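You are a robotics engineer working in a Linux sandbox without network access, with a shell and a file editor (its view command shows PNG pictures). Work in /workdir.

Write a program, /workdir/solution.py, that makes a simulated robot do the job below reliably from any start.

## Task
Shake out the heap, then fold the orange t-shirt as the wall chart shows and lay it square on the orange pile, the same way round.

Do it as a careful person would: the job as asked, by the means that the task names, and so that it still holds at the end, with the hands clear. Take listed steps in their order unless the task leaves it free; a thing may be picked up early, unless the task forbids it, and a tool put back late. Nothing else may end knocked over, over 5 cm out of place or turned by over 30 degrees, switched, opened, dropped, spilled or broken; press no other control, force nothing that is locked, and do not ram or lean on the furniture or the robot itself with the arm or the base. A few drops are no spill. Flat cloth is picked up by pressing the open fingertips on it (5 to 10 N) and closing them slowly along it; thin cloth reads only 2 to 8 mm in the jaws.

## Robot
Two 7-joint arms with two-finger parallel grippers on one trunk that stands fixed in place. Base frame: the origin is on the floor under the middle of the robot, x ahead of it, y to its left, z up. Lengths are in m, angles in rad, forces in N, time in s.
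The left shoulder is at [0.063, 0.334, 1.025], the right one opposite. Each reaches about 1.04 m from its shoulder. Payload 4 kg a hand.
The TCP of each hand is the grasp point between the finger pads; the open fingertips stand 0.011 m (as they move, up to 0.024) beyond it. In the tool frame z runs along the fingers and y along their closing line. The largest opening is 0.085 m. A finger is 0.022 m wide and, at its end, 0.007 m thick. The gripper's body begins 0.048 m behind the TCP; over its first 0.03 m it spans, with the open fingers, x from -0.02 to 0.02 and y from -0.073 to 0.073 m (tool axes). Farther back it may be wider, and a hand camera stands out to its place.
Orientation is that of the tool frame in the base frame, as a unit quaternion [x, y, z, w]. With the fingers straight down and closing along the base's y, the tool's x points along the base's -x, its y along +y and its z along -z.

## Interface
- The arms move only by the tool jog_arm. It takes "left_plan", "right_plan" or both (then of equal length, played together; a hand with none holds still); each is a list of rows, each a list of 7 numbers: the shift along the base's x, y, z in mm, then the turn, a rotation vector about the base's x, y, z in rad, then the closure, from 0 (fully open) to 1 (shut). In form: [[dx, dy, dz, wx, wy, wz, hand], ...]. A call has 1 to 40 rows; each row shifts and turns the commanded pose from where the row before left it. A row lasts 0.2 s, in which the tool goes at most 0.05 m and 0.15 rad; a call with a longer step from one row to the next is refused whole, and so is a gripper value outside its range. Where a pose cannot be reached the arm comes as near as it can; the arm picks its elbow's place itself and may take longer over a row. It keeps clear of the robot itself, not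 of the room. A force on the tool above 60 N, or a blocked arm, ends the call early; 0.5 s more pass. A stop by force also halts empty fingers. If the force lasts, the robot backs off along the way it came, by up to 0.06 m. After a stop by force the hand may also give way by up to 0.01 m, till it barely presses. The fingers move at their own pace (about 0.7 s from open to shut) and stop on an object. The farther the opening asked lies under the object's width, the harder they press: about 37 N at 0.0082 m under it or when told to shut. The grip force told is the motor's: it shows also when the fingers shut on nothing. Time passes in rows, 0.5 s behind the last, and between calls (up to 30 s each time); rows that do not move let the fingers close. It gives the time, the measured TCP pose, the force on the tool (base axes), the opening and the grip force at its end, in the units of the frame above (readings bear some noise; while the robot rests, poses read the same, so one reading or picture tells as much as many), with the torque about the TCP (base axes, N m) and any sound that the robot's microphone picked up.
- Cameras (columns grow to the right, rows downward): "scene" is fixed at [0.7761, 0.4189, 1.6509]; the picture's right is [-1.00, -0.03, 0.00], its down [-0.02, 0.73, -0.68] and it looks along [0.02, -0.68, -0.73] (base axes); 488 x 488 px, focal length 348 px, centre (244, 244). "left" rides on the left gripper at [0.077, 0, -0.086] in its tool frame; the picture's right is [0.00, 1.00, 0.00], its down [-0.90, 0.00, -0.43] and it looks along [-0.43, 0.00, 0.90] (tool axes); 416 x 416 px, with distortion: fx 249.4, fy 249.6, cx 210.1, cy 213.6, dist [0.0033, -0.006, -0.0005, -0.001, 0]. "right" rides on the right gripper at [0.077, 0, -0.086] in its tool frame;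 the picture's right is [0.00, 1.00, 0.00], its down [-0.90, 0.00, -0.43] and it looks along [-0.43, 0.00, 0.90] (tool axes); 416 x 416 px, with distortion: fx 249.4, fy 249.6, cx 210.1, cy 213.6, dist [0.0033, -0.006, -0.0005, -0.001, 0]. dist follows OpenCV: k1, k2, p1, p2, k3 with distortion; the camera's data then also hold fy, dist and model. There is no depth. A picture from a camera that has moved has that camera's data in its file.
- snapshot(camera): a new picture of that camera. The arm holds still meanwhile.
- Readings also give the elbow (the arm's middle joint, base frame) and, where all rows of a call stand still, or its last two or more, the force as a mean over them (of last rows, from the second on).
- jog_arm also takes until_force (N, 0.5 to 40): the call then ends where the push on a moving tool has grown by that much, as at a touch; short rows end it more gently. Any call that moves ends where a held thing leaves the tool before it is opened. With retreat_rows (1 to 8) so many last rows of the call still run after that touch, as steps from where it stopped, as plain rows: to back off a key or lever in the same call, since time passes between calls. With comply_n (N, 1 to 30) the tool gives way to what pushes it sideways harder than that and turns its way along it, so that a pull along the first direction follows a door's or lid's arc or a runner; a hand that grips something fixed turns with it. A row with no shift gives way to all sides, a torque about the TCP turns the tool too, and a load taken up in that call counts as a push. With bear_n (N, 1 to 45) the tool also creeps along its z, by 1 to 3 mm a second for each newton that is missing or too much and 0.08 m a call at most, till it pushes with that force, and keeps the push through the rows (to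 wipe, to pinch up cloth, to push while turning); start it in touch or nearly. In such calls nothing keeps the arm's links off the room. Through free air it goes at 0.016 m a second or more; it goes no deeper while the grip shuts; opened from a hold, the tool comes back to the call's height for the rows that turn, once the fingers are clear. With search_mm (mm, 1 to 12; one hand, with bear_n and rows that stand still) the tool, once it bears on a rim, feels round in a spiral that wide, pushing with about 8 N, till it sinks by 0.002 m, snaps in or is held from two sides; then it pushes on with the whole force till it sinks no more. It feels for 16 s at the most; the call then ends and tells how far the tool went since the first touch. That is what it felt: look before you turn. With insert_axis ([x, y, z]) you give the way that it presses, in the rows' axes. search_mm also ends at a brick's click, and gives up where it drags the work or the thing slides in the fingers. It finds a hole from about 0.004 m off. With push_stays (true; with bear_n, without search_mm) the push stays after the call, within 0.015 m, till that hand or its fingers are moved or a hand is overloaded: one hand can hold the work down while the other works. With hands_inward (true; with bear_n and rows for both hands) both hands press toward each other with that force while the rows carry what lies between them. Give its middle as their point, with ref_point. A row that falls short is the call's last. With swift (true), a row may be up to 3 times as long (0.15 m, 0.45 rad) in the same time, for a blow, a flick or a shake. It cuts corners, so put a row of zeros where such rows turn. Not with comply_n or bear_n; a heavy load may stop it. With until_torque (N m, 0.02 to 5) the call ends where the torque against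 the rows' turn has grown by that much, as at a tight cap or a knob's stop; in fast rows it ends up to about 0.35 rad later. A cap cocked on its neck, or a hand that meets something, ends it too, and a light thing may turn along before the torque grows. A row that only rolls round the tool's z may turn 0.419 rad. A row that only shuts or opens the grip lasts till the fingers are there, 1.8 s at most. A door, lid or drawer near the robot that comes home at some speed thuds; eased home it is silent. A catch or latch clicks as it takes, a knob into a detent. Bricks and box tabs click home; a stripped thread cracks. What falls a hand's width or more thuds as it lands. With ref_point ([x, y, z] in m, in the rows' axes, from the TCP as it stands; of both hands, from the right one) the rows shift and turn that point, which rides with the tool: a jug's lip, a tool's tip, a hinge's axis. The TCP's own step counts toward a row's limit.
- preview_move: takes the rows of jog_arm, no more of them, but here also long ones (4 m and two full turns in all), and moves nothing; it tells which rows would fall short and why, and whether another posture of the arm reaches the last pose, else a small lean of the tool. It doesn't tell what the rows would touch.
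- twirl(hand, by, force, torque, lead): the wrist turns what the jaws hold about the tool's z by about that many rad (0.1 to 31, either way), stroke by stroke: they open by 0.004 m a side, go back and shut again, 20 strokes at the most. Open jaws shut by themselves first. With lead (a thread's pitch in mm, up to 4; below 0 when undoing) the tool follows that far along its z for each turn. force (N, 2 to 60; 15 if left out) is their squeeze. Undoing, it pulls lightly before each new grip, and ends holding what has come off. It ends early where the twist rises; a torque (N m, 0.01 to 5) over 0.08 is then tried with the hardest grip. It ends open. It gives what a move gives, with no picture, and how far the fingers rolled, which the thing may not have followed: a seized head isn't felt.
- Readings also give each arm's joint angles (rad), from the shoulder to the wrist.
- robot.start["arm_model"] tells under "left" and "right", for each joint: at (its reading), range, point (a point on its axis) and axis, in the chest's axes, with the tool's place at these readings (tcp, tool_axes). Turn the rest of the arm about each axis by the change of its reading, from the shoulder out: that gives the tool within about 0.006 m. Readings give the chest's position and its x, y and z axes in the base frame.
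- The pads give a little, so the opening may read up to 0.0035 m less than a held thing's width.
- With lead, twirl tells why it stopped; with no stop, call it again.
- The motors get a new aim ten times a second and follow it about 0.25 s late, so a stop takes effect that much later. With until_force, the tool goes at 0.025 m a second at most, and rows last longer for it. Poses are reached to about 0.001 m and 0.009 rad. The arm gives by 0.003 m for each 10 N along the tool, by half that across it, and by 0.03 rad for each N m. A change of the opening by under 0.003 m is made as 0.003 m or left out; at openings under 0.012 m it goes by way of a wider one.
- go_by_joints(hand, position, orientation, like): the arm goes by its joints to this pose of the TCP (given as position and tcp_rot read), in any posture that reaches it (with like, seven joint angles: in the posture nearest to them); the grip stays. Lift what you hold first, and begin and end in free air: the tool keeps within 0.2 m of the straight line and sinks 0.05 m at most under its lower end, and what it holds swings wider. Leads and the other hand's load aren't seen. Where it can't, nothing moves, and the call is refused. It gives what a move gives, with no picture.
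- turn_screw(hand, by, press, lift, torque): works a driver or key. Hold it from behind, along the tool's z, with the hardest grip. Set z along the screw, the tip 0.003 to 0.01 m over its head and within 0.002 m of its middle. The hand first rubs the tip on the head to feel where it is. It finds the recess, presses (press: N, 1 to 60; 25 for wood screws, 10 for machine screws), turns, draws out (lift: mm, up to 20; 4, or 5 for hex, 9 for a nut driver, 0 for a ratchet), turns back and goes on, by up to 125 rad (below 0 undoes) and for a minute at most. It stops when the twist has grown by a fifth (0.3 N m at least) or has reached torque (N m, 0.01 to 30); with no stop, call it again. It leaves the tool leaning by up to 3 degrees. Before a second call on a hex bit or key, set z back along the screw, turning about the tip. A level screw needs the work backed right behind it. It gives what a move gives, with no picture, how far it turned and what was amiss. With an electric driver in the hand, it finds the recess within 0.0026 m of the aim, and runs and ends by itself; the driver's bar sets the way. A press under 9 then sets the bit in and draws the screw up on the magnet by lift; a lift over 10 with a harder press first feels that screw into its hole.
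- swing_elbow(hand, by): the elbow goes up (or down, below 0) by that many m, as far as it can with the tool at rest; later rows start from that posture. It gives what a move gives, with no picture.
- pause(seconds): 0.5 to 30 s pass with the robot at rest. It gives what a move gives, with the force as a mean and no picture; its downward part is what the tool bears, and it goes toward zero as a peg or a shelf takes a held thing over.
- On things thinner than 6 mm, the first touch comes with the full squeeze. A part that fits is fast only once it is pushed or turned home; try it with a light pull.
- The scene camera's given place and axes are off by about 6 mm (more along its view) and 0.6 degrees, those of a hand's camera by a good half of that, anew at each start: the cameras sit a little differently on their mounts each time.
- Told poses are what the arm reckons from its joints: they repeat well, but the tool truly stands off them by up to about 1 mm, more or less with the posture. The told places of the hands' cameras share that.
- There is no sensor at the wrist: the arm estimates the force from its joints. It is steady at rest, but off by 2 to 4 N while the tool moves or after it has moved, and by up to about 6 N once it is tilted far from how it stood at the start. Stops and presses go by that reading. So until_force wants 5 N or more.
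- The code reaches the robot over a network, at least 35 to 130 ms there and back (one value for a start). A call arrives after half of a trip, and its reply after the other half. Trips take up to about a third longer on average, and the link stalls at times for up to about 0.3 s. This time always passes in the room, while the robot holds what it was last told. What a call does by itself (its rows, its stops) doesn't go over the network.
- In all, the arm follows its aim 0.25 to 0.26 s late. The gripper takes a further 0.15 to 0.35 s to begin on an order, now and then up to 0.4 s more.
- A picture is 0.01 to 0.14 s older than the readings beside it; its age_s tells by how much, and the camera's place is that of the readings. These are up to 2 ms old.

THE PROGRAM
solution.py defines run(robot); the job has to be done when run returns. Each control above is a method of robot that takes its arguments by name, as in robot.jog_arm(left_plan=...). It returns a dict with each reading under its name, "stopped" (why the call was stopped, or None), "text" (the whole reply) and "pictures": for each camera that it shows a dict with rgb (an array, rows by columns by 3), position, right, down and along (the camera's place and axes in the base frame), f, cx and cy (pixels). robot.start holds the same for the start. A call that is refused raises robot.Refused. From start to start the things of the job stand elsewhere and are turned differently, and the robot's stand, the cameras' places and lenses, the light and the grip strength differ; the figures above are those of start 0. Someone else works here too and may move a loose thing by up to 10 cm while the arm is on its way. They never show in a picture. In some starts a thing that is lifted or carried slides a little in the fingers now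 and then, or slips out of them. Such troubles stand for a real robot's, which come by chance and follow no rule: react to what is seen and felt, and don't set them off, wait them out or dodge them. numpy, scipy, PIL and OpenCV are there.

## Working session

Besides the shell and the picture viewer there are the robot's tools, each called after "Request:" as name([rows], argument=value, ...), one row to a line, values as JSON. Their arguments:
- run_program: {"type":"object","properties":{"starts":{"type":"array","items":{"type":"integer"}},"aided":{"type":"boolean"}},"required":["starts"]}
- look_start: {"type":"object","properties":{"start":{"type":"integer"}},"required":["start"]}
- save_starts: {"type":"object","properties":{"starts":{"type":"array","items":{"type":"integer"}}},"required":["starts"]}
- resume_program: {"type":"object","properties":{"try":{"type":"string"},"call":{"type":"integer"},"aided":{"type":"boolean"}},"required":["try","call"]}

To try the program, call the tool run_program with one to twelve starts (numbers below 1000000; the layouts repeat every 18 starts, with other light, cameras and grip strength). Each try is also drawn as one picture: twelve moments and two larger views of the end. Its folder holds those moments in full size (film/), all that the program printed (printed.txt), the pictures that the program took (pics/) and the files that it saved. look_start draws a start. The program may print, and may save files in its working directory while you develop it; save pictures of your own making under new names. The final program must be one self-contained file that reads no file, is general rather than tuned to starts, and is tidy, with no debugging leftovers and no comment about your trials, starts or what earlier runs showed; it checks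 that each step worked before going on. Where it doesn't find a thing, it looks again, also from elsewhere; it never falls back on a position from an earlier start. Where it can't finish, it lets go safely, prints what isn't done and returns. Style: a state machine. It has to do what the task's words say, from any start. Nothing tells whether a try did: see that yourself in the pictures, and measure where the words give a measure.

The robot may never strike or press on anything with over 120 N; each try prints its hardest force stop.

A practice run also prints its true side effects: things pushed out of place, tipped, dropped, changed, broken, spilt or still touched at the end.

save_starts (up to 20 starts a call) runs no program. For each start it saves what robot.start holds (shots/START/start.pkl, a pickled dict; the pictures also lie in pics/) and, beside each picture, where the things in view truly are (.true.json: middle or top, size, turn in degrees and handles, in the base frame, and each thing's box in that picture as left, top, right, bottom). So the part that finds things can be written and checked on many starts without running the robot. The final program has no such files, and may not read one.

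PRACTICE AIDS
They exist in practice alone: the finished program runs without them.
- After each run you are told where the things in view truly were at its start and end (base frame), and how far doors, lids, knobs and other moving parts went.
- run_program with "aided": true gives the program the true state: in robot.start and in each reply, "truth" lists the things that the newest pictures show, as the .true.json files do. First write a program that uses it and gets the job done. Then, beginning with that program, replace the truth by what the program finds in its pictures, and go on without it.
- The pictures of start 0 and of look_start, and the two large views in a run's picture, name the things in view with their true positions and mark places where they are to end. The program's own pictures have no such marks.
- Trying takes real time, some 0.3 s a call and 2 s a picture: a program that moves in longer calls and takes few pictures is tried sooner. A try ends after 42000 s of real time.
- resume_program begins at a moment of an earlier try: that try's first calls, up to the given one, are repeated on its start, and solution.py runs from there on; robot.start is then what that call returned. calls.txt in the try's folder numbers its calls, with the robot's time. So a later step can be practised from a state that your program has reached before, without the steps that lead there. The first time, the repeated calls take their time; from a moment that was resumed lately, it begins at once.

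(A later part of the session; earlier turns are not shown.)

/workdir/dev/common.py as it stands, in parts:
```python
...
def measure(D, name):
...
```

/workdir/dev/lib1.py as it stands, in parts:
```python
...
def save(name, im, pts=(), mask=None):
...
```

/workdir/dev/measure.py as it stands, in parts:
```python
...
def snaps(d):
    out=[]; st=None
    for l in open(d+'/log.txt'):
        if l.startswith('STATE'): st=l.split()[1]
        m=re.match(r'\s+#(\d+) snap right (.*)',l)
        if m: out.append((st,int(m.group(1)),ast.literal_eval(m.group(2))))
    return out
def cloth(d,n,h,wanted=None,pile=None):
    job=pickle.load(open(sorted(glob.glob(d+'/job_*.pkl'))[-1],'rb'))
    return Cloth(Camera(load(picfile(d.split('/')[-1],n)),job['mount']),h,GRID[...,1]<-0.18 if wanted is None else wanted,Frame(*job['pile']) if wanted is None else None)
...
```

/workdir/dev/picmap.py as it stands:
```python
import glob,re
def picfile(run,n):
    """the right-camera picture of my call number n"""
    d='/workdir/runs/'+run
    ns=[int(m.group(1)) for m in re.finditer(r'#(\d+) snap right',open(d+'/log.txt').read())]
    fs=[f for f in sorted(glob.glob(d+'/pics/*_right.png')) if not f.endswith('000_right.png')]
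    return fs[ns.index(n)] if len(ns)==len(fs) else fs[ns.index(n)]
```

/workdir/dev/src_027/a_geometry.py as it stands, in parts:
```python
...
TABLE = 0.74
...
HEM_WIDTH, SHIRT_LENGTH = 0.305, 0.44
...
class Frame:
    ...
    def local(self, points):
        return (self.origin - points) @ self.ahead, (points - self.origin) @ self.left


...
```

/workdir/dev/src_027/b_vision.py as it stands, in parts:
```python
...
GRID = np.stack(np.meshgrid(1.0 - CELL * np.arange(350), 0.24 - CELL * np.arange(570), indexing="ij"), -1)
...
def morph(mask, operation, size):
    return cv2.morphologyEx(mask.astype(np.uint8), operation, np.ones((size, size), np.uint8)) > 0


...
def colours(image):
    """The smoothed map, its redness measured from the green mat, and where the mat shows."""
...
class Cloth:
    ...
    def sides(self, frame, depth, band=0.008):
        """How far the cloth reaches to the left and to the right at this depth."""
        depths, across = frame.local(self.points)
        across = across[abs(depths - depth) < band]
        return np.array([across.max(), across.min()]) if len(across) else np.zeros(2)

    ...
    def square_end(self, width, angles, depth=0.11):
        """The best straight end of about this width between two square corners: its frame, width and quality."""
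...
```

```bash
cd /workdir; head -c 29000 src/d_job.py
```

```text
# ---------------------------------------------------------------- the job

MAT_VIEW = Pose.looking(np.array([0.61, -0.40]), 0.55)
FOLD_VIEW = Pose.looking(np.array([0.60, -0.35]), 0.48)
PACKAGE_VIEW = Pose.looking(np.array([0.58, -0.30]), 0.42)
PILE_VIEW = Pose.looking(np.array([0.66, -0.02]), 0.45, 0.4)
HIGH_PILE_VIEW = Pose.looking(np.array([0.68, 0.0]), 0.55, 0.7)
SIDE_VIEW = Pose.looking(np.array([0.66, -0.45]), 0.50, -0.7)
LEFT_AT_REST = Pose([0.45, 0.30, 1.0, 0, 0, 0.3, FULL_OPENING])
ON_MAT, BESIDE_MAT = GRID[..., 1] < -0.18, GRID[..., 1] > -0.15
MOST_STATES = 120
TAKEN_UP = {"left": {"left": 0.020, "right": 0.0}, "right": {"left": 0.069, "right": 0.016}}
HEM_TRAVEL = {"left": 0.315, "right": 0.319}
STEER = [0.14]


class HeldPair:
    """Two hands that carry an edge of the shirt between them and turn with it."""

    def __init__(self, arms):
        left, right = (arms.pose[hand].tip()[:2] for hand in HANDS)
        self.middle, self.span = (left + right) / 2, distance(left, right)
        self.angle = wrap(angle_of(left - right) - np.pi / 2)
        self.azimuth = {hand: arms.pose[hand].azimuth - self.angle for hand in HANDS}

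    def ways(self, *stops):
        """Waypoints from stops: the edge's middle, height and turn from square to the robot, and the least lean."""
        ways = {hand: [] for hand in HANDS}
        for (middle, height, angle, lean), hand in itertools.product(stops, HANDS):
            tip = Frame(middle, angle).at(0, SIDE[hand] * self.span / 2)
            outward = radial(hand, tip)
            twist = np.clip(self.azimuth[hand] + angle - outward, -0.7, 0.7)
            pose = Pose.reaching(hand, [*tip, height], outward + twist, least=lean)
            ways[hand].append(pose.shifted(up=0.011 * np.sin(abs(pose.pitch))))
        return ways


class Job:
    """The state machine. Each state checks by eye what it starts from, acts, and returns the next state."""

    def __init__(self, robot):
        self.robot, self.arms = robot, Arms(robot)
        self.mount = np.zeros(6)
        self.pile = None
        self.shirt = None
        self.hem = None
        self.tips = None
        self.shakes = 0
        self.openings = 0
        self.spreads = 0
        self.not_done = "the shirt is not folded and on the pile"

    def run(self):
        state = self.survey
        for _ in range(MOST_STATES):
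            try:
                state = state()
            except Upset as upset:
                print(f"{state.__name__}: {upset}")
                state = self.recover(state)
            if state is None:
                break
        self.clear_hands()
        print(f"Not done: {self.not_done}." if self.not_done else "The shirt lies folded on the pile.")

    # Looking.

    def picture(self, view):
        self.arms.travel("left", LEFT_AT_REST)
        self.arms.travel("right", view)
        self.arms.move({"right": [view] * 2})
        return self.robot.snapshot(camera="right")["pictures"]["right"]

    def see_shirt(self, view=MAT_VIEW, height=TABLE + 0.004):
        self.shirt = Cloth(Camera(self.picture(view), self.mount), height, ON_MAT, self.pile)
        return self.shirt

    def see_pile(self):
        for view in (PILE_VIEW, HIGH_PILE_VIEW):
            face = face_frame(Cloth(Camera(self.picture(view), self.mount), PILE_TOP, BESIDE_MAT))
            if face is not None:
                self.pile = face
                return True
        return False

    def near_pile(self, points, margin):
        depths, across = self.pile.local(np.asarray(points))
        return (abs(depths - FOLDED_LENGTH / 2) < FOLDED_LENGTH / 2 + margin) & (abs(across) < FOLDED_WIDTH / 2 + margin)

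    # Getting the shirt flat.

    def survey(self):
        pictures = [self.robot.start["pictures"]["right"]] + [self.picture(view) for view in (SIDE_VIEW, MAT_VIEW, PILE_VIEW)]
        self.mount = mount_error(pictures)
        if not self.see_pile():
            self.not_done = "the pile is not in sight, so the shirt is left as it was"
            return None
        return self.shake_out

    def shake_out(self):
        """Lifts the shirt by one tip, shakes it and draws it out along the mat."""
        for view in (MAT_VIEW, SIDE_VIEW, PILE_VIEW):
            shirt = self.see_shirt(view)
            if shirt.area > 0.006:
                break
        else:
            self.not_done = "the shirt is not in sight"
            return None
        middle = shirt.points.mean(0)
        offsets = shirt.points - middle
        merit = np.linalg.norm(offsets, axis=1) - (shirt.points[:, 0] < 0.45) - 2 * self.near_pile(shirt.points, 0.07)
        if self.shakes:
            merit += 0.5 * offsets @ heading(2.4 * self.shakes)
        self.shakes += 1
        place = shirt.inside(shirt.points[merit.argmax()], 0.016)
        self.arms.pinch({"right": Grip(place, radial("right", place))})
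        return self.shake_and_lay()

    def shake_and_lay(self):
        self.openings, self.spreads, self.tips = 0, 0, None
        held = self.arms.pose["right"]
        lifted = held.tip() + (0, 0, 0.3 if self.near_pile(held.tip()[:2], 0) else 0.1)
        self.arms.carry({"right": [Pose.reaching("right", lifted, held.azimuth, 0, held.pitch),
                                   Pose.reaching("right", [0.62, -0.25, 1.26], 0, 0, 0.6)]})
        self.arms.shake(["right"], [(0, 0, 0.1), (0, 0, -0.04)] * 3 + [(0, 0, 0)])
        self.arms.carry({"right": [Pose.reaching("right", [0.56, -0.66, TABLE + 0.012], 0)]})
        self.arms.let_go(["right"], opening=0.04)
        return self.open_up

    def assess(self):
        """Picks the next step from how the shirt lies."""
        self.see_pile()
        shirt = self.see_shirt()
        if shirt.area < 0.055:
            return self.shake_out
        hem, width, quality = shirt.square_end(HEM_WIDTH, np.arange(-0.7, 0.71, 0.087))
        if quality < 0.965 or abs(width - HEM_WIDTH) > 0.03 or shirt.area < 0.07:
            return self.open_up if self.openings < 4 and not self.spreads else self.shake_out
        self.hem = hem
        if shows_front(shirt, hem):
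            return self.swap_sleeves
        in_place = abs(hem.origin - SPREAD_AT).max() < 0.02 and abs(hem.angle) < 0.1
        smooth = quality > 0.985 and width > HEM_WIDTH - 0.015 and shirt.area > 0.115
        if self.spreads and in_place and smooth:
            return self.fold_left
        return self.spread if self.spreads < 3 else self.shake_out

    def take_tips(self, places):
        """Pinches two tips of the shirt. Where the left hand works under the right arm, both lean out of the way."""
        under = angle_of(places[0] - places[1]) % (2 * np.pi) > 2.0
        self.arms.pinch({hand: Grip(place, radial(hand, place), lean * under, 0.05)
                         for hand, place, lean in zip(HANDS, places, (0.8, 0.5))})
        self.spreads, self.tips = 0, None
        pair = HeldPair(self.arms)
        pair.span -= 0.01
        return pair

    def open_up(self):
        """Takes two far-apart tips, pulls them taut, shakes the shirt out between them and lays it toward the robot."""
        shirt = self.see_shirt()
        if shirt.area < 0.03:
            return self.shake_out
        if self.tips is not None:
            places = [shirt.inside(tip, 0.016) for tip in self.tips]
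        elif self.openings == 0:
            places = [shirt.tip([0, 1]), shirt.tip([0, -1])]
        else:
            apex = shirt.tip([1, 0])
            places = [apex, max(shirt.tip([-0.5, 1]), shirt.tip([-0.5, -1]), key=lambda end: distance(end, apex))]
            places.sort(key=lambda place: distance(place, SHOULDER["left"][:2]))
        if distance(*places) < 0.2 or distance(places[0], SHOULDER["left"][:2]) > 0.97 or self.near_pile(places, 0.05).any():
            return self.shake_out
        self.openings += 1
        pair = self.take_tips(places)

        def at(x):
            return x, min(-0.39, -0.18 - pair.span / 2)

        turn = pair.angle * 0.6 if pair.angle > 0.4 else pair.angle
        self.arms.carry(pair.ways((pair.middle, 0.93, turn, 0.7 * (pair.angle > 0.4)), (at(0.65), 1.15, 0, 0.9)))
        more = (min(0.56, pair.span + 0.2) - pair.span) / 2 + 0.01
        self.arms.carry({hand: [self.arms.pose[hand].shifted((0, SIDE[hand] * more))] for hand in HANDS}, until_force=6)
        pair.span = HeldPair(self.arms).span - 0.015
        self.arms.carry(pair.ways((at(0.65), 1.15, 0, 0.9)))
        self.arms.shake(HANDS, [(-0.14, 0), (-0.14, 0), (0, 0), (0, 0), (-0.14, 0), (-0.14, 0), (0, 0)])
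        self.arms.carry(pair.ways((at(0.78), 1.077, 0, 0.9), (at(0.46), TABLE + 0.012, 0, 0)))
        self.arms.let_go(HANDS, opening=0.04)
        return self.assess

    def swap_sleeves(self):
        """Puts the sleeves down a quarter turn round. Taken up by the other hands, they turn the shirt face down."""
        beside = self.hem.at(self.hem.origin[0] - TABLE_EDGE - 0.07)
        pair = self.take_tips([self.shirt.inside(beside + (0, 0.33 * SIDE[hand]), 0.016) for hand in HANDS])
        pair.span = min(pair.span, 0.39)
        laid = Frame((0.625, -0.315), 1.88)
        self.arms.carry(pair.ways((pair.middle, 0.93, pair.angle, 0), ((0.58, -0.45), 1.13, 0.4, 0.8),
                                  ((0.60, -0.52), 1.10, 0.9, 0.8)))
        self.arms.carry(pair.ways(((0.60, -0.48), 0.93, 1.25, 0.8), ((0.62, -0.36), 0.79, 1.7, 0.8),
                                  (laid.origin, TABLE + 0.018, laid.angle, 0.75)))
        self.arms.let_go(HANDS, opening=0.03)
        self.openings, self.tips = 0, [laid.at(0, -SIDE[hand] * (pair.span / 2 + 0.05)) for hand in HANDS]
        return self.open_up

    def spread(self):
        """Hangs the shirt by its hem before the table and draws it out over the edge."""
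        grips = {}
        for hand in HANDS:
            place = self.shirt.inside(self.hem.at(-0.01, SIDE[hand] * (HEM_WIDTH / 2 + 0.01)), 0.022)
            grips[hand] = Grip(place, radial(hand, place) + (0.3 if hand == "right" else 0))
        self.arms.pinch(grips)
        self.spreads += 1
        pair = HeldPair(self.arms)
        pair.span -= 0.004
        x, y = SPREAD_AT
        self.arms.carry(pair.ways((pair.middle - 0.03 * self.hem.ahead, 0.87, pair.angle, 0),
                                  ((0.53, y + 0.03), 1.215, 0.3 * pair.angle, 0.6), ((0.355, y), 1.205, 0, 0.6)))
        self.arms.carry(pair.ways(((0.355, y), 0.96, 0, 0.4), ((0.585, y), 0.778, 0, 0.2), ((x - 0.016, y), TABLE + 0.008, 0, 0)))
        self.arms.brush_off()
        return self.assess

    # Folding.

    def fold_side(self, side, sleeve, height, roll, pitches):
        """The right hand carries the hem's corner over the fold line and the left hand the sleeve, as told."""
        hem, sign = self.hem, SIDE[side]
        edge = self.shirt.sides(hem, 0.022)[HANDS.index(side)]
        corner = Grip(hem.at(0.022, edge - sign * 0.022), hem.angle, 0.45, 0.038, sign * hem.left)
        self.arms.pinch({"left": sleeve, "right": corner})
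        ways = {}
        for hand, grip, landing in (("left", sleeve, (height, roll, pitches)), ("right", corner, (0.016, sign * 0.7, (0.45, 0.45)))):
            travel = 2 * abs(hem.local(grip.place)[1]) - STRIP_WIDTH - TAKEN_UP[side][hand]
            ways[hand] = self.arms.arc(hand, grip.place, -sign * travel * hem.left, 0.425 * travel, *landing)
        self.arms.carry(ways, 0.03)
        self.arms.let_go(HANDS, -sign * 0.012 * hem.left)

    def fold_left(self):
        """Folds the side and sleeve nearer to the pile in."""
        shirt, seen = self.see_shirt(FOLD_VIEW), self.hem
        hem, _, quality = shirt.square_end(HEM_WIDTH, seen.angle + np.array([-0.05, 0, 0.05]))
        if quality < 0.98 or distance(hem.origin, seen.origin) > 0.015:
            return self.assess
        self.hem = hem
        depth, reach = sleeve_edge(shirt, hem, "left")
        sleeve = Grip(hem.at(depth, reach - 0.022), hem.angle, 0.55, 0.038, hem.left)
        self.fold_side("left", sleeve, 0.02, -0.6, (0.55, 0.4))
        return self.slide_over

    def see_left_fold(self):
        """The frame of a shirt whose left side is folded in as it should be, or None."""
        shirt = self.see_shirt(FOLD_VIEW)
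        hem, crookedness = frame_from_left_edge(shirt)
        widths = np.array([np.ptp(shirt.sides(hem, depth)) for depth in (0.04, 0.12, 0.2)])
        good = crookedness < 0.01 and abs(widths - (HEM_WIDTH + STRIP_WIDTH) / 2).max() < 0.025
        return hem if good else None

    def slide_over(self):
        """Slides the shirt toward the pile, so that the left hand reaches its other sleeve."""
        hem = self.see_left_fold()
        if hem is None:
            return self.shake_out
        corners = [self.pile.at(depth, across) for depth in (0, FOLDED_LENGTH) for across in (-0.095, 0.095)]
        clear = min([-0.198] + [y - 0.065 for x, y in corners if x > 0.66])
        goal = Frame((SPREAD_AT[0], clear - STRIP_WIDTH / 2), angle_of((0.35, clear + 0.198)))
        spots = {"left": (0.06, STRIP_WIDTH / 2 - 0.028), "right": (0.35, STRIP_WIDTH / 2 - 0.028)}
        if max(distance(hem.at(*spot), goal.at(*spot)) for spot in spots.values()) < 0.018:
            self.hem = hem
            return self.fold_right
        self.arms.slide({hand: hem.at(*spot) for hand, spot in spots.items()}, {hand: goal.at(*spot) for hand, spot in spots.items()})
        return self.slide_over

    def fold_right(self):
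        """Folds the other side and sleeve in."""
        depth, reach = sleeve_edge(self.shirt, self.hem, "right")
        if reach < 0.212:
            return self.shake_out
        place = self.hem.at(depth, 0.010 - reach)
        self.fold_side("right", Grip(place, radial("left", place), 0.7, 0.036), 0.03, 0, (0.7, 1.05))
        return self.fold_hem

    def fold_hem(self):
        """Carries the hem over to the collar."""
        shirt = self.see_shirt(FOLD_VIEW, TABLE + 0.008)
        hem, crookedness = frame_from_left_edge(shirt)
        sides = np.array([shirt.sides(hem, depth) for depth in np.linspace(0.03, hem.origin[0] - TABLE_EDGE - 0.03, 8)])
        widths = sides[:, 0] - sides[:, 1]
        if crookedness > 0.01 or abs(widths - STRIP_WIDTH).max() > 0.027:
            return self.shake_out
        self.hem = hem
        corners = {"left": hem.at(0.016, sides[0, 0] - 0.018), "right": hem.at(0.016, sides[0, 1] + 0.018)}
        self.arms.pinch({hand: Grip(corners[hand], hem.angle - 0.66 * SIDE[hand], 0.3) for hand in HANDS})
        self.arms.carry({hand: self.arms.arc(hand, corners[hand], -HEM_TRAVEL[hand] * hem.ahead, 0.153, 0.04, -0.1 * SIDE[hand], (0.3, 0.7), 12)
                         for hand in HANDS}, 0.04)
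        self.arms.let_go(HANDS, -0.02 * hem.ahead, 0.026)
        return self.turn_over

    # Onto the pile.

    def turn_over(self):
        """Lifts the folded shirt by its fold, hangs it behind the pile and lays it back onto it, collar up."""
        if not self.see_pile():
            self.not_done = "the pile is not in sight, so the folded shirt is left on the mat"
            return None
        shirt = self.see_shirt(PACKAGE_VIEW, TABLE + 0.015)
        if shirt.area < 0.02:
            return self.shake_out
        fold, width, quality = shirt.square_end(STRIP_WIDTH + 0.008, self.hem.angle + np.arange(-0.3, 0.31, 0.05), 0.09)
        turned_up = self.hem.local(fold.origin)[0]
        if quality < 0.95 or abs(width - STRIP_WIDTH - 0.008) > 0.022 or abs(turned_up - 0.212) > 0.025:
            return self.shake_out
        self.arms.pinch({hand: Grip(fold.at(0.040, 0.052 * side), fold.angle + side * np.pi / 2, -0.2, 0.056, fold.ahead, 0.2)
                         for hand, side in SIDE.items()}, TABLE + 0.014)
        pitches = {hand: self.arms.pose[hand].pitch for hand in HANDS}

        def ways(frame, *stops):
            """Stops give the depth, the height, the forward lean, and how far the hands turn the side folds inward."""
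            return {hand: [Pose.reaching(hand, [*frame.at(depth, 0.052 * side), height], frame.angle + side * np.pi / 2,
                                         -side * lean, pitches[hand] - inward * STEER[0], toward=frame.angle - side * np.pi / 2)
                           for depth, height, lean, inward in stops] for hand, side in SIDE.items()}

        self.arms.carry(ways(fold, (0.06, 0.85, 0, 1), (0.09, 0.97, 0, 1), (0.04, 1.05, 0, 1)))
        self.arms.carry(ways(self.pile, (0.11, 1.05, 0.4, 1), (-0.028, 1.045, 0.8, 1), (-0.028, PILE_TOP + 0.18, 0.8, 1)))
        self.arms.carry(ways(self.pile, (0.047, PILE_TOP + 0.16, 0.8, 1), (0.152, PILE_TOP + 0.06, 0.8, 0.5),
                             (0.184, PILE_TOP + 0.024, 0.8, 0)), 0.03)
        self.arms.let_go(HANDS, -0.02 * self.pile.ahead, 0.03)
        return self.inspect

    def inspect(self):
        """Checks that the shirt lies square on the pile, the same way round, with nothing sticking out."""
        camera = Camera(self.picture(Pose.looking(self.pile.at(FOLDED_LENGTH / 2), 0.5, 0.3, lead=0)), self.mount)
        face = face_frame(Cloth(camera, PILE_TOP + 0.028, BESIDE_MAT), 0.012)
        depths, across = self.pile.local(Cloth(camera, PILE_TOP + 0.015, BESIDE_MAT).points)
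        if face is not None:
            beyond = max(abs(depths - FOLDED_LENGTH / 2).max() - FOLDED_LENGTH / 2, abs(across).max() - FOLDED_WIDTH / 2)
            offset = np.array(self.pile.local(face.at(EYE_DEPTH))) - (LAID_EYE_DEPTH, 0)
            turn = wrap(face.angle - self.pile.angle)
            if beyond < 0.014 and abs(offset).max() < 0.017 and abs(turn) < 0.12:
                self.not_done = None
                return None
        self.not_done = "the shirt does not lie square on the pile"
        return self.take_off

    def take_off(self):
        """Lifts a shirt that lies badly off the pile, to begin again."""
        if self.see_shirt().area > 0.01:
            return self.shake_out
        place = self.pile.at(0.16, -0.03)
        self.arms.pinch({"right": Grip(place, radial("right", place))}, PILE_TOP + 0.02)
        self.not_done = "the shirt is not folded and on the pile"
        return self.shake_and_lay()

    # When something has gone wrong.

    def recover(self, state):
        """Puts down whatever the hands hold and picks the state to go on from."""
        arms = self.arms
        shut = [hand for hand in HANDS if arms.pose[hand].opening == 0]
        lifted = any(arms.holds(hand) and arms.pose[hand].tip()[2] > TABLE + 0.06 for hand in shut)
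        low = [hand for hand in HANDS if hand in shut or arms.pose[hand].tip()[2] < TABLE + 0.1]
        steps = [lambda: self.lower_to_mat(shut)] * lifted + [lambda: arms.let_go(low, opening=0.04)] * bool(low)
        for step in steps:
            try:
                step()
            except Upset as upset:
                print(f"letting go: {upset}")
        if lifted:
            return self.shake_out
        again = {self.fold_right: self.slide_over, self.spread: self.assess, self.swap_sleeves: self.assess}
        return again.get(state, state)

    def lower_to_mat(self, hands):
        tips = {hand: self.arms.pose[hand].tip() for hand in hands}
        shift = np.array([0.6, -0.39]) - np.mean(list(tips.values()), 0)[:2]
        self.arms.move({hand: [Pose.reaching(hand, [*place, height], self.arms.pose[hand].azimuth, least=0.7)
                               for place, height in ((tip[:2], max(tip[2], 1.1)), (tip[:2] + shift, 1.15), (tip[:2] + shift, 0.8))]
                        for hand, tip in tips.items()})

    def clear_hands(self):
        try:
            self.arms.travel("left", LEFT_AT_REST)
            self.arms.travel("right", MAT_VIEW)
        except Upset as upset:
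            print(f"clearing the hands: {upset}")


def run(robot):
    Job(robot).run()
```

```bash
cd /workdir; tail -c +29001 src/d_job.py
```

```text
(no output)
```

```bash
cd /workdir; ls dev runs; cat dev/debug.py; cat summ.sh; cat dev/t5.py; cat dev/measure3.py
```

```text
dev:
cfg.py
cfg_pat.py
common.py
debug.py
dry.py
dry2.py
dry_steps.py
e1.py
e10.py
e11.py
e2.py
e3.py
e4.py
e5.py
e6.py
e7.py
e8.py
e9.py
ed.py
hang.py
height.py
lib0.py
lib1.py
measure.py
measure2.py
measure3.py
mkvar.py
offline.py
picmap.py
pk.py
src_021
src_022
src_027
t1.py
t2.py
t3.py
t4.py
t5.py

runs:
002_start0
003_start0
003_start1
003_start2
003_start3
003_start4
003_start5
004_start0
004_start1
004_start10
004_start11
004_start2
004_start3
004_start4
004_start5
004_start6
004_start7
004_start8
004_start9
005_start1
006_start18
006_start19
006_start20
006_start21
006_start22
006_start23
006_start24
006_start25
006_start26
006_start27
006_start28
006_start29
007_start1
008_start1
009_start1
010_start1
011_start1
012_start1
013_start1
014_start1
015_start1
016_start1
017_start1
018_start1
019_start1
020_start1
021_start30
021_start31
021_start32
021_start33
021_start34
021_start35
021_start36
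021_start37
021_start38
021_start39
021_start40
021_start41
022_start42
022_start43
022_start44
022_start45
022_start46
022_start47
022_start48
022_start49
022_start50
022_start51
022_start52
022_start53
023_start49
025_start103
025_start107
025_start55
025_start57
025_start67
025_start71
025_start73
025_start75
025_start85
025_start89
025_start91
025_start93
026_start103
026_start107
026_start55
026_start57
026_start67
026_start71
026_start73
026_start75
026_start85
026_start89
026_start91
026_start93
028_start108
028_start109
028_start110
028_start111
028_start112
028_start113
028_start114
028_start115
028_start116
028_start117
028_start118
028_start121


# ================= development only =================
import sys, time, traceback, pickle
_LOG = open("log.txt", "w"); _T0 = time.time(); _print = print
def log(*a):
    _LOG.write(" ".join(str(x) for x in a) + "\n"); _LOG.flush()
def print(*a):
    log("PRINT", *a); _print(*a)
def fmt(v):
    if isinstance(v, Frame): return "F(%.3f %.3f %.0fdeg)" % (*v.origin, np.degrees(v.angle))
    if isinstance(v, Cloth): return "Cloth(%.3f p%.0f)" % (v.area, v.print.sum() * 0.04)
    if isinstance(v, HeldPair): return "Pair(%.3f %.2f)" % (v.span, v.angle)
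    if isinstance(v, (bool, np.bool_)): return str(bool(v))
    if isinstance(v, (float, int, np.floating)): return "%.3f" % v
    if isinstance(v, np.ndarray) and v.size <= 16: return str(np.round(v, 3).tolist()).replace(" ", "")
    return None
class Enough(Exception): pass
class Spy:
    def __init__(self, robot):
        self.r, self.start, self.Refused, self.n, self.clock, self.truth = robot, robot.start, robot.Refused, BASE, robot.start.get("clock", 0), None
    def __getattr__(self, name):
        def call(**k):
            try:
                R = getattr(self.r, name)(**k)
            except self.r.Refused as e:
                log("      ! REFUSED", name, str(e)[:200]); raise
            self.n += 1; self.clock = R.get("clock", self.clock)
            f, who = sys._getframe(1), []
            while f and f.f_code.co_name != "run":
                who.append(f.f_code.co_name); f = f.f_back
            who = [w for w in who if w not in ("play", "move")]
            if name == "snapshot":
                s = next((t for t in R.get("truth") or [] if t["name"] == "orange t-shirt"), None); self.truth = s
                self.pile = [t for t in R.get("truth") or [] if t["name"].startswith("folded")]
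                if s: log("  #%d snap" % self.n, k["camera"], str({q: s[q] for q in ("own_corners", "neck", "lies_open", "top_z")}).replace(" ", ""))
                return R
            hands = [h for h in HANDS if h + "_plan" in k or k.get("hand") == h]
            log("  #%d [%.0f/%.0f] %s" % (self.n, time.time() - _T0, self.clock, "<".join(who[:2])), *["| %s %s F%s w%.1f q%s" % (h[0], np.round(R[h + "_position"], 3).tolist(), np.round(R[h + "_ft_force"]).astype(int).tolist(), R[h + "_grip_width"] * 1000, np.round(R[h + "_joint angles"], 1).tolist()) for h in hands])
            for line in R["text"].split("\n"):
                if not line.startswith(("clock", "left_", "right_", "chest", "stops so far")) and "joints allow" not in line:
                    log("      !", line[:220])
            if "carry" in who and who[who.index("carry") + 1] in PEEK:
                for cam in PEEK[who[who.index("carry") + 1]]:
                    self.snapshot(camera=cam)
            return R
        return call
_cloth_init = Cloth.__init__; _count = [0]; _spy = [None]; _state = [""]
def _init(self, *a, **k):
    _cloth_init(self, *a, **k)
    if a[2] is BESIDE_MAT and _state[0] == "assess": return
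    im = self.image.copy()
    cs, _ = cv2.findContours(np.uint8(self.mask), cv2.RETR_EXTERNAL, cv2.CHAIN_APPROX_NONE)
    if _spy[0].truth:
        for i, p in enumerate(_spy[0].truth["own_corners"] + [_spy[0].truth["neck"]]):
            c = tuple(int(round(v)) for v in cells_of(np.array(p[:2]))); cv2.circle(im, c, 2, (0, 255, 255), -1); cv2.putText(im, str(i), (c[0] + 4, c[1]), 0, 0.4, (0, 255, 255), 1)
    cv2.imwrite("v%03d_%s.png" % (_spy[0].n, _state[0]), im[..., ::-1])
Cloth.__init__ = _init
STATES = "survey shake_out assess open_up swap_sleeves spread fold_left slide_over fold_right fold_hem turn_over inspect take_off recover".split()
def _profile(frame, event, arg):
    name = frame.f_code.co_name
    if event == "call" and name in STATES and isinstance(frame.f_locals.get("self"), Job):
        _state[0] = name; log("STATE %s at #%d [%.0f/%.0f]" % (name, _spy[0].n, time.time() - _T0, _spy[0].clock))
    if event == "return" and (name in STATES or name in WATCH) and "self" in frame.f_locals:
        log("   = %s -> %s" % (name, getattr(arg, "__name__", fmt(arg))), *["%s=%s" % (k, fmt(v)) for k, v in frame.f_locals.items() if fmt(v)], *(["pile=%s" % fmt(frame.f_locals["self"].pile)] if name in STATES else []))
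def _guard(name):
    f = getattr(Job, name)
    def g(self, *a):
        if name != "recover":
            if STOP(name, self, _spy[0], time.time() - _T0): raise Enough(name)
            pickle.dump({k: (v.origin, v.angle) if isinstance(v, Frame) else v for k, v in vars(self).items() if k not in ("robot", "arms", "shirt")}, open("job_%03d_%s.pkl" % (_spy[0].n, name), "wb"))
        return f(self, *a)
    g.__name__ = name
    setattr(Job, name, g)
for _n in STATES:
    if hasattr(Job, _n): _guard(_n)
def run(robot):
    _spy[0] = spy = Spy(robot)
    job = Job(spy)
    if ENTRY:
        for k, v in ENTRY[1].items():
            setattr(job, k, Frame(*v) if k in ("pile", "hem") and v is not None else np.array(v) if k == "mount" else v)
        def entry():
            for h in HANDS:
                if job.arms.width(h) < 0.015: job.arms.pose[h] = job.arms.pose[h].shifted(opening=0.0)
            return getattr(job, ENTRY[0])
        job.survey = entry
    sys.setprofile(_profile)
    try:
        job.run()
    except Enough as e:
        sys.setprofile(None); print("dev stop before", e)
    except Exception:
        sys.setprofile(None); print(traceback.format_exc())
    sys.setprofile(None)
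    log("mount", np.round(job.mount * 1000, 1), "true pile", [(t["centre"], t["yaw"]) for t in getattr(spy, "pile", [])])
    AFTER(job)
def side_look(job):
    if _state[0] in ("inspect", "relay"):
        p = job.pile
        job.arms.travel("right", Pose([*p.at(0.13, -0.27), 0.85, p.angle + np.pi / 2, 0, 1.3, 0.08]))
        job.robot.snapshot(camera="right")
BASE, ENTRY, PEEK, WATCH, AFTER = 0, None, {}, ("see_left_fold",), side_look
STOP = lambda name, job, spy, real: False
#!/bin/bash
# summ.sh RUN : states, inspection numbers and upsets of each try
for d in $(ls -d runs/$1_* | awk -F start '{print $2" "$0}' | sort -n | cut -d' ' -f2); do
echo -n "${d##*start}: "; grep -E '^STATE' $d/log.txt | awk '{printf "%s ", $2}' | sed 's/survey //; s/shake_out/SH/g; s/open_up assess/o/g; s/swap_sleeves/swap/g; s/spread assess/sp/g; s/fold_left/L/g; s/slide_over/s/g; s/fold_right/R/g; s/fold_hem/H/g; s/turn_over/T/g; s/inspect inspect/I/g; s/inspect/I/g'
grep "= inspect.*beyond" $d/log.txt | grep -oE "(beyond|offset|turn)=[^ ]*" | tr '\n' ' '; echo
grep -E "^PRINT [a-z_ ]+:" $d/log.txt | cut -c1-130; grep "      !" $d/log.txt | grep -v "force on the tool changed\|held thing left" | cut -c1-190
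done
exec(open('/workdir/dev/measure.py').read().split("if __name__")[0])
R=[];ims=[]
for d in sorted(glob.glob('/workdir/runs/02[2568]_*')):
    for s in snaps(d):
        if s[0]!='fold_left': continue
        c=cloth(d,s[1],TABLE+.004); hem,w,q=c.square_end(HEM_WIDTH,np.arange(-.1,.11,.05))
        n=hem.local(np.array(s[2]['neck'][:2]))
        D=np.linspace(.03,.22,9); p=np.polyfit(D,[c.sides(hem,x,.004).mean() for x in D],1)
        smooth,red,_=colours(c.image); o=morph((red>0.8)&(smooth[...,0]>45),cv2.MORPH_OPEN,3); de,ac=hem.local(GRID)
        o&=(de>.3)&(de<.47)&(abs(ac)<.2); k,lab=cv2.connectedComponents(np.uint8(o)); o=lab==np.bincount(lab[o&c.mask]).argmax()
        x=GRID[...,0]; near=x[o].min(); 
        est=[np.mean([ac[o&(x<near+t)].min(),ac[o&(x<near+t)].max()]) for t in (.015,.025)]
        R.append([n[1],np.polyval(p,.41),.41*np.tan(hem.angle),*est,near,np.polyval(p,.125)])
        im=c.image.copy(); im[o&(x<near+.02)]=(255,255,255); ims.append(im[270:335,250:380])
R=np.array(R)*1e3; print(len(R),'neck',R[:,0].mean().round(1),R[:,0].std().round(1))
for k,nm in ((1,'sides'),(2,'base x'),(3,'tips15'),(4,'tips25')): e=R[:,k]-R[:,0]; print(nm,e.mean().round(1),e.std().round(1),abs(e).max().round(0))
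X=np.c_[R[:,1],R[:,2],np.ones(len(R))]; b=np.linalg.lstsq(X,R[:,0],rcond=None)[0]; print(b.round(2),(X@b-R[:,0]).std().round(1)); print(R[:,5].round(0))
while len(ims)%8: ims.append(ims[0]*0)
Image.fromarray(cv2.resize(np.vstack([np.hstack(ims[i:i+8]) for i in range(0,len(ims),8)]),None,fx=1.5,fy=1.5)).save('/workdir/m.png')
exec(open('/workdir/dev/measure.py').read().split("if __name__")[0])
# every attempt: left fold in the spread frame, strip, neck through the steps
for d in sorted(glob.glob('/workdir/runs/%s_*'%sys.argv[1]),key=lambda d:int(d.split('start')[1])):
    S=snaps(d); ks=[i for i,s in enumerate(S) if s[0]=='fold_left']+[len(S)]
    pile=Frame(*pickle.load(open(sorted(glob.glob(d+'/job_*.pkl'))[-1],'rb'))['pile'])
    for k0,k1 in zip(ks,ks[1:]):
        T=S[k0:k1]; g=lambda n:[s for s in T if s[0]==n]
        if not g('fold_hem'): continue
        neck=lambda f,s:f.local(np.array(s[2]['neck'][:2]))[1]
        c=cloth(d,T[0][1],TABLE+.004); hem,w,q=c.square_end(HEM_WIDTH,np.arange(-.1,.11,.05)); D=(.025,.2,.35)
        line='%4s reach%s mid%s n%s'%(d.split('start')[1],mm([sleeve_edge(c,hem,h)[1] for h in HANDS]),mm([c.sides(hem,x).mean() for x in (.12,.21)]),mm(neck(hem,T[0])))
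        s=g('slide_over'); c=cloth(d,s[0][1],TABLE+.006); line+=' | L%s n%s'%(mm([c.sides(hem,x)[0] for x in D]),mm(neck(hem,s[0])))
        c=cloth(d,s[-1][1],TABLE+.006); h,_=frame_from_left_edge(c); line+=' | slid R%s n%s'%(mm([c.sides(h,x)[1] for x in (.025,.2)]),mm(neck(h,s[-1])))
        c=cloth(d,g('fold_hem')[0][1],TABLE+.008); h,_=frame_from_left_edge(c); line+=' | W%s n%s'%(mm([np.ptp(c.sides(h,x)) for x in D]),mm(neck(h,g('fold_hem')[0])))
        if g('inspect'): line+=' | end n%s t%s'%(mm(neck(pile,g('inspect')[0])),mm(g('inspect')[0][2]['top_z']-.782))
        print(line)
```

```bash
cd /workdir; ./summ.sh 028; python3 dev/measure3.py 028; cat ends.py; python3 ends.py m.png 028; cat dev/measure.py | head -40
```

```text
108: SH o sp swap o sp L s s R H T I beyond=0.011 offset=[-0.004,-0.005] turn=-0.043 
109: SH o sp L s s R H T I take_off o o SH o o sp L s s R H T I beyond=-0.001 offset=[0.005,-0.009] turn=-0.081 beyond=0.005 offset=[0.001,0.001] turn=-0.012 
110: SH o sp swap o sp L s s R H T I beyond=0.004 offset=[0.003,-0.011] turn=-0.041 
111: SH o o sp L s s R H T I take_off o o o beyond=0.006 offset=[-0.005,-0.009] turn=-0.028 
112: SH o o sp swap o sp L s s R H T I beyond=0.006 offset=[0.012,-0.008] turn=0.001 
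      ! REFUSED go_by_joints it found no way there; nothing moved
      ! right hand out of reach, approached as far as the arm can: row 17 (row 17: joint 4 at its end (1 is at the shoulder); short by 0.015 m and 0.07 rad)
113: SH o o sp swap o sp L s s R H T I beyond=0.011 offset=[-0.007,-0.008] turn=-0.025 
      ! REFUSED go_by_joints it found no way there; nothing moved
      ! right hand out of reach, approached as far as the arm can: row 18 (row 18: the arm is stretched; short by 0.017 m and 0.07 rad)
114: SH o o o sp swap o sp L s s R H T I beyond=0.009 offset=[-0.001,-0.0] turn=0.004 
      ! REFUSED go_by_joints it found no way there; nothing moved
115: SH o o sp swap o sp L s s R H T I beyond=0.007 offset=[-0.007,-0.001] turn=-0.057 
116: SH o sp swap o sp L s s R H T I take_off o beyond=0.016 offset=[-0.011,-0.016] turn=-0.036 
117: SH o o sp swap o sp L s s R H T I take_off o beyond=0.009 offset=[-0.006,-0.021] turn=-0.055 
      ! REFUSED go_by_joints it found no way there; nothing moved
118: SH o o sp swap o sp L s s R H T I beyond=0.014 offset=[-0.002,-0.014] turn=-0.042 
121: SH o sp L s s R SH o swap o swap o swap o 
 108 reach 188  229 mid  -1   -3 n -18 | L  82   88   87 n -18 | slid R-164 -162 n -20 | W 162  168  172 n -21 | end n -20 t  35
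 109 reach 176  223 mid  -2   -4 n  -4 | L  86   87   84 n  -9 | slid R-161 -161 n  -5 | W 170  172  174 n  -5 | end n -11 t  36
 109 reach 197  201 mid   0    1 n   7 | L  86   90   85 n   5 | slid R-162 -156 n   5 | W 168  170  166 n   5 | end n   8 t  34
 110 reach 226  196 mid  -0    0 n  -9 | L  84   85   86 n -10 | slid R-157 -154 n  -8 | W 166  168  170 n -10 | end n -20 t  33
 111 reach 214  212 mid  -1   -2 n   0 | L  84   89   94 n  -3 | slid R-152 -159 n -12 | W 168  170  176 n -12 | end n  -6 t  33
 112 reach 176  247 mid  -3   -6 n -15 | L  84   92   91 n -16 | slid R-164 -165 n -21 | W 166  175  175 n -20 | end n  -8 t  32
 113 reach 218  236 mid  -3   -6 n -16 | L  89   91   87 n -16 | slid R-172 -169 n -23 | W 168  178  176 n -22 | end n -17 t  34
 114 reach 214  244 mid  -1   -5 n -21 | L  86   88   87 n -21 | slid R-167 -166 n -22 | W 174  178  180 n -23 | end n  -5 t  34
 115 reach 187  209 mid   0   -1 n  -7 | L  84   87   84 n -10 | slid R-161 -158 n -10 | W 174  178  176 n -10 | end n  -8 t  35
 116 reach 192  193 mid  -2   -5 n -16 | L  90   95  100 n -16 | slid R-167 -172 n -32 | W 183  183  187 n -29 | end n -20 t  37
 117 reach 221  223 mid  -5   -9 n -22 | L  84   90   91 n -22 | slid R-161 -166 n -28 | W 170  175  177 n -28 | end n -28 t  35
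 118 reach 214  238 mid  -1   -3 n -16 | L  82   91  103 n -15 | slid R-161 -169 n -29 | W 172  178  186 n -29 | end n -26 t  35
import sys,glob,re,numpy as np,cv2
from PIL import Image
# ends.py out run : top map + side look of each try
ims=[]
for d in sorted(glob.glob('runs/%s_*'%sys.argv[2]),key=lambda d:int(d.split('start')[1])):
    if len(sys.argv)>3 and d.split('start')[1] not in sys.argv[3:]: continue
    f=sorted(glob.glob(d+'/v*_inspect.png'))
    if not f: continue
    x,y,a=map(float,re.findall(r'pile=F\((\S+) (\S+) (\S+)deg',open(d+'/log.txt').read())[-1]); a=np.radians(a)
    h=np.array([np.cos(a),np.sin(a)]); l=np.array([-h[1],h[0]]); c=np.array([x,y])-h*.1125
    g=np.arange(-160,160)*0.001; P=c-g[:,None,None]*h-g[None,20:-20,None]*l
    cells=np.float32((np.array([1.0,.24])-P)/.002)
    top=cv2.remap(np.array(Image.open(f[-1]).convert('RGB')),cells[...,1],cells[...,0],cv2.INTER_CUBIC)
    cv2.rectangle(top,(140-94,160-114),(140+94,160+114),(255,255,255),1)
    cv2.putText(top,d.split('start')[1],(3,16),0,.6,(255,255,255),2)
    side=np.array(Image.open(sorted(glob.glob(d+'/pics/*_right.png'))[-1]).convert('RGB'))[90:290,68:348]
    ims.append(np.vstack([top,side]))
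cols=6 if len(ims)>6 else len(ims)
while len(ims)%cols: ims.append(ims[0]*0)
Image.fromarray(np.vstack([np.hstack(ims[i:i+cols]) for i in range(0,len(ims),cols)])).save(sys.argv[1])
import sys,pickle
exec(open('/workdir/dev/offline.py').read()); exec(open('/workdir/dev/picmap.py').read())
def snaps(d):
    out=[]; st=None
    for l in open(d+'/log.txt'):
        if l.startswith('STATE'): st=l.split()[1]
        m=re.match(r'\s+#(\d+) snap right (.*)',l)
        if m: out.append((st,int(m.group(1)),ast.literal_eval(m.group(2))))
    return out
def cloth(d,n,h,wanted=None,pile=None):
    job=pickle.load(open(sorted(glob.glob(d+'/job_*.pkl'))[-1],'rb'))
    return Cloth(Camera(load(picfile(d.split('/')[-1],n)),job['mount']),h,GRID[...,1]<-0.18 if wanted is None else wanted,Frame(*job['pile']) if wanted is None else None)
mm=lambda v:' '.join('%4.0f'%(1000*x) for x in np.ravel(v))
if __name__=='__main__':
  for d in sorted(glob.glob('/workdir/runs/%s_*'%sys.argv[1]),key=lambda d:int(d.split('start')[1])):
    S=snaps(d); k=[i for i,s in enumerate(S) if s[0]=='fold_left']
    if not k: continue
    S=S[k[-1]:]; g=lambda n:[s for s in S if s[0]==n]
    if not g('slide_over'): continue
    c=cloth(d,S[0][1],TABLE+.004); hem,w,q=c.square_end(HEM_WIDTH,np.arange(-.1,.11,.05)); D=(.025,.12,.2,.28,.35)
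    mid=[c.sides(hem,x).mean() for x in (.03,.12,.21)]
    c=cloth(d,g('slide_over')[0][1],TABLE+.006)
    line='%s w%3.0f a%+.0f mid%s | L%s'%(d.split("start")[1].rjust(4),w*1000,np.degrees(hem.angle),mm(mid),mm([c.sides(hem,x)[0] for x in D]))
    if g('fold_hem'):
        c=cloth(d,g('fold_hem')[0][1],TABLE+.008); h,_=frame_from_left_edge(c); t=g('fold_hem')[0][2]
        line+=' | W%s | c0,c1,neck%s'%(mm([np.ptp(c.sides(h,x)) for x in D]),mm(h.local(np.array(t['own_corners'][:2]+[t['neck']])[:,:2])[1]))
    print(line)
```

View /workdir/m.png

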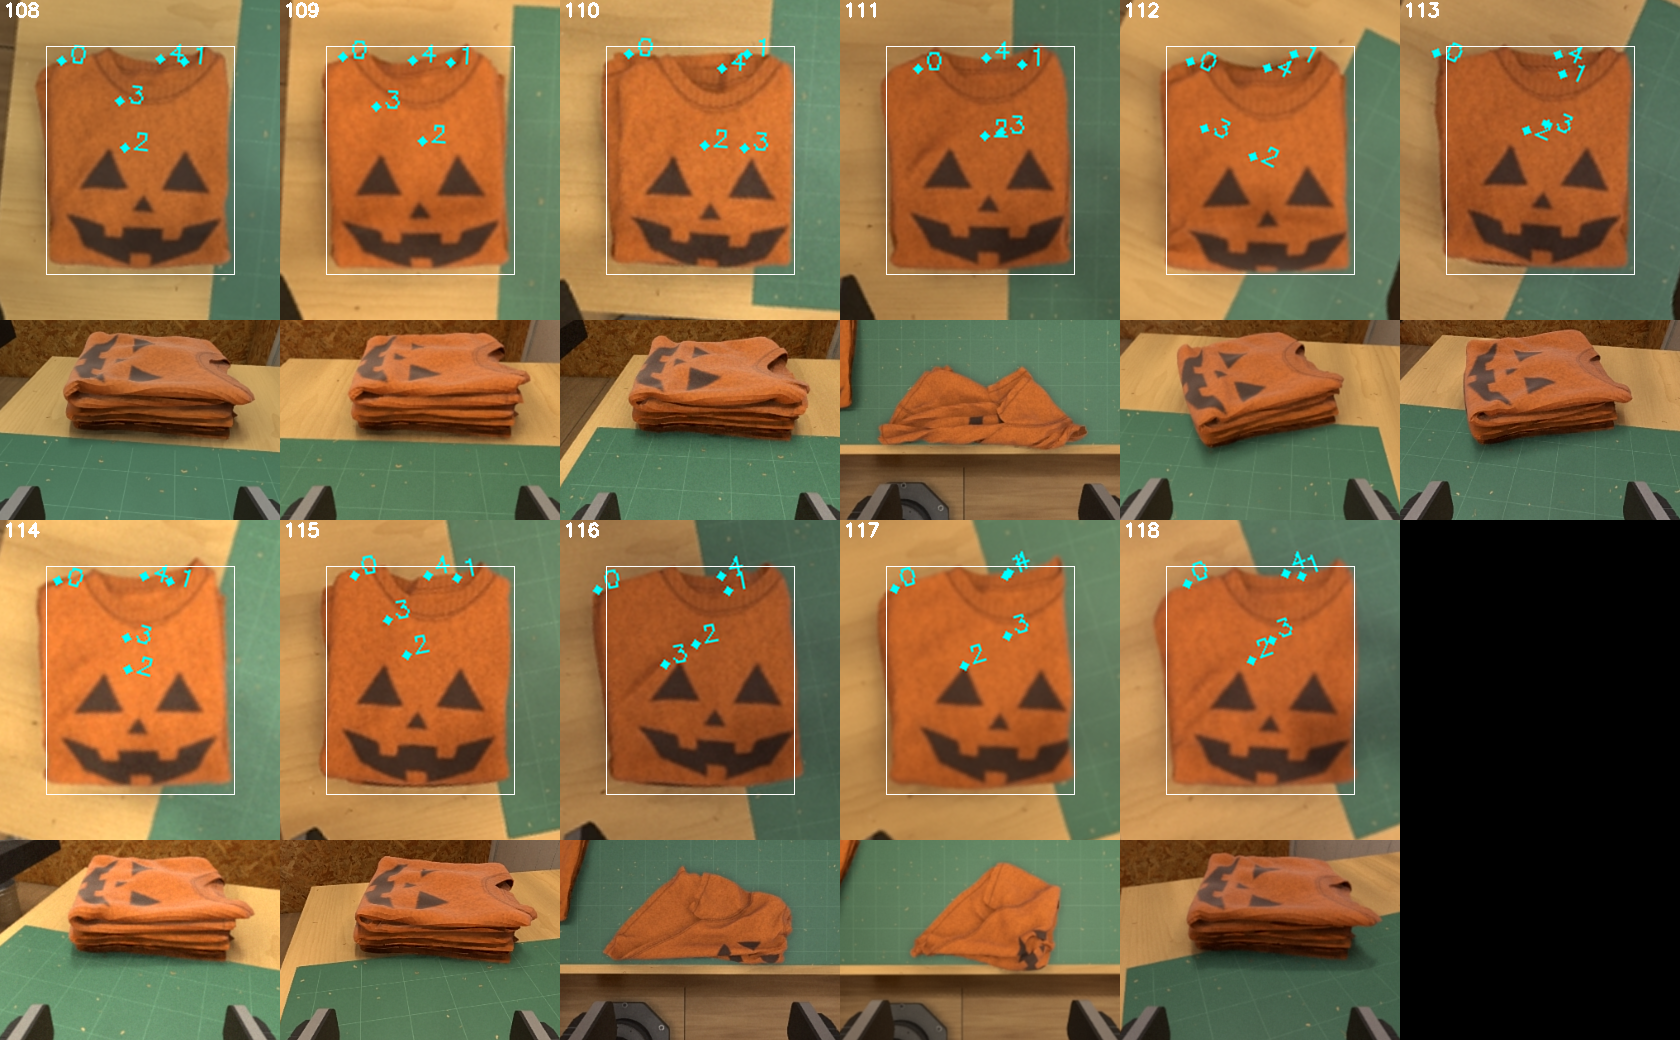

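```bash
cd /workdir; cat > dev/t6.py <<'EOF'
exec(open('/workdir/dev/measure.py').read().split("if __name__")[0])
import matplotlib; matplotlib.use('Agg'); import matplotlib.pyplot as plt
R=[];P=[]
for d in sorted(glob.glob('/workdir/runs/02[2568]_*')):
    for s in snaps(d):
        if s[0]!='fold_left': continue
        c=cloth(d,s[1],TABLE+.004); hem,w,q=c.square_end(HEM_WIDTH,np.arange(-.1,.11,.05))
        n=hem.local(np.array(s[2]['neck'][:2]))
        D=np.linspace(.03,.22,9); p=np.polyfit(D,[c.sides(hem,x,.004).mean() for x in D],1)
        smooth,red,_=colours(c.image); o=morph((red>0.8)&(smooth[...,0]>45),cv2.MORPH_OPEN,3); de,ac=hem.local(GRID)
        o&=(de>.3)&(de<.49)&(abs(ac)<.2); k,lab=cv2.connectedComponents(np.uint8(o)); o=lab==np.bincount(lab[o&c.mask]).argmax()
        A=np.arange(-.13,.1301,.002); prof=np.array([(0.39-GRID[...,0][o&(abs(ac-a)<.0021)]).max() for a in A])
        P.append((d.split('/')[-1],A,prof,n[1],np.polyval(p,.41),hem.angle,s[2]['neck']))
pickle.dump(P,open('/workdir/tmp/prof.pkl','wb'))
fig,ax=plt.subplots(8,6,figsize=(18,12))
for a,(nm,A,prof,n,sd,ang,neck) in zip(ax.ravel(),P):
    a.plot(A*1e3,prof*1e3); a.axvline(n*1e3,c='r'); a.axvline(sd*1e3,c='g'); a.set_title('%s a%.1f y%.0f'%(nm,np.degrees(ang),1e3*neck[1]),fontsize=8); a.set_ylim(-10,55); a.tick_params(labelsize=6)
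plt.tight_layout(); plt.savefig('/workdir/m.png',dpi=85)
EOF
python3 dev/t6.py 2>&1 | tail -5
```

```text
Traceback (most recent call last):
  File "/workdir/dev/t6.py", line 2, in <module>
    import matplotlib; matplotlib.use('Agg'); import matplotlib.pyplot as plt
    ^^^^^^^^^^^^^^^^^
ModuleNotFoundError: No module named 'matplotlib'
```

```bash
cd /workdir; python3 - <<'EOF'
s=open('dev/t6.py').read()
s=s.replace("import matplotlib; matplotlib.use('Agg'); import matplotlib.pyplot as plt\n","")
s=s[:s.index("fig,ax=")]+'''
ims=[]
for nm,A,prof,n,sd,ang,neck in P:
    im=np.full((130,270,3),255,np.uint8); X=lambda a:int(135+a*1e3)
    cv2.polylines(im,[np.int32([(X(a),110-2e3*p) for a,p in zip(A,prof)])],False,(0,0,0),1)
    cv2.line(im,(X(n),15),(X(n),130),(255,0,0)); cv2.line(im,(X(sd),60),(X(sd),130),(0,160,0))
    cv2.putText(im,'%s a%.1f y%.0f'%(nm,np.degrees(ang),1e3*neck[1]),(2,11),0,.4,(0,0,255)); cv2.rectangle(im,(0,0),(269,129),(180,180,180)); ims.append(im)
while len(ims)%6: ims.append(ims[0]*0)
Image.fromarray(np.vstack([np.hstack(ims[i:i+6]) for i in range(0,len(ims),6)])).save('/workdir/m.png')
'''
open('dev/t6.py','w').write(s)
EOF
python3 dev/t6.py 2>&1 | tail -5
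```

```text
(no output)
```

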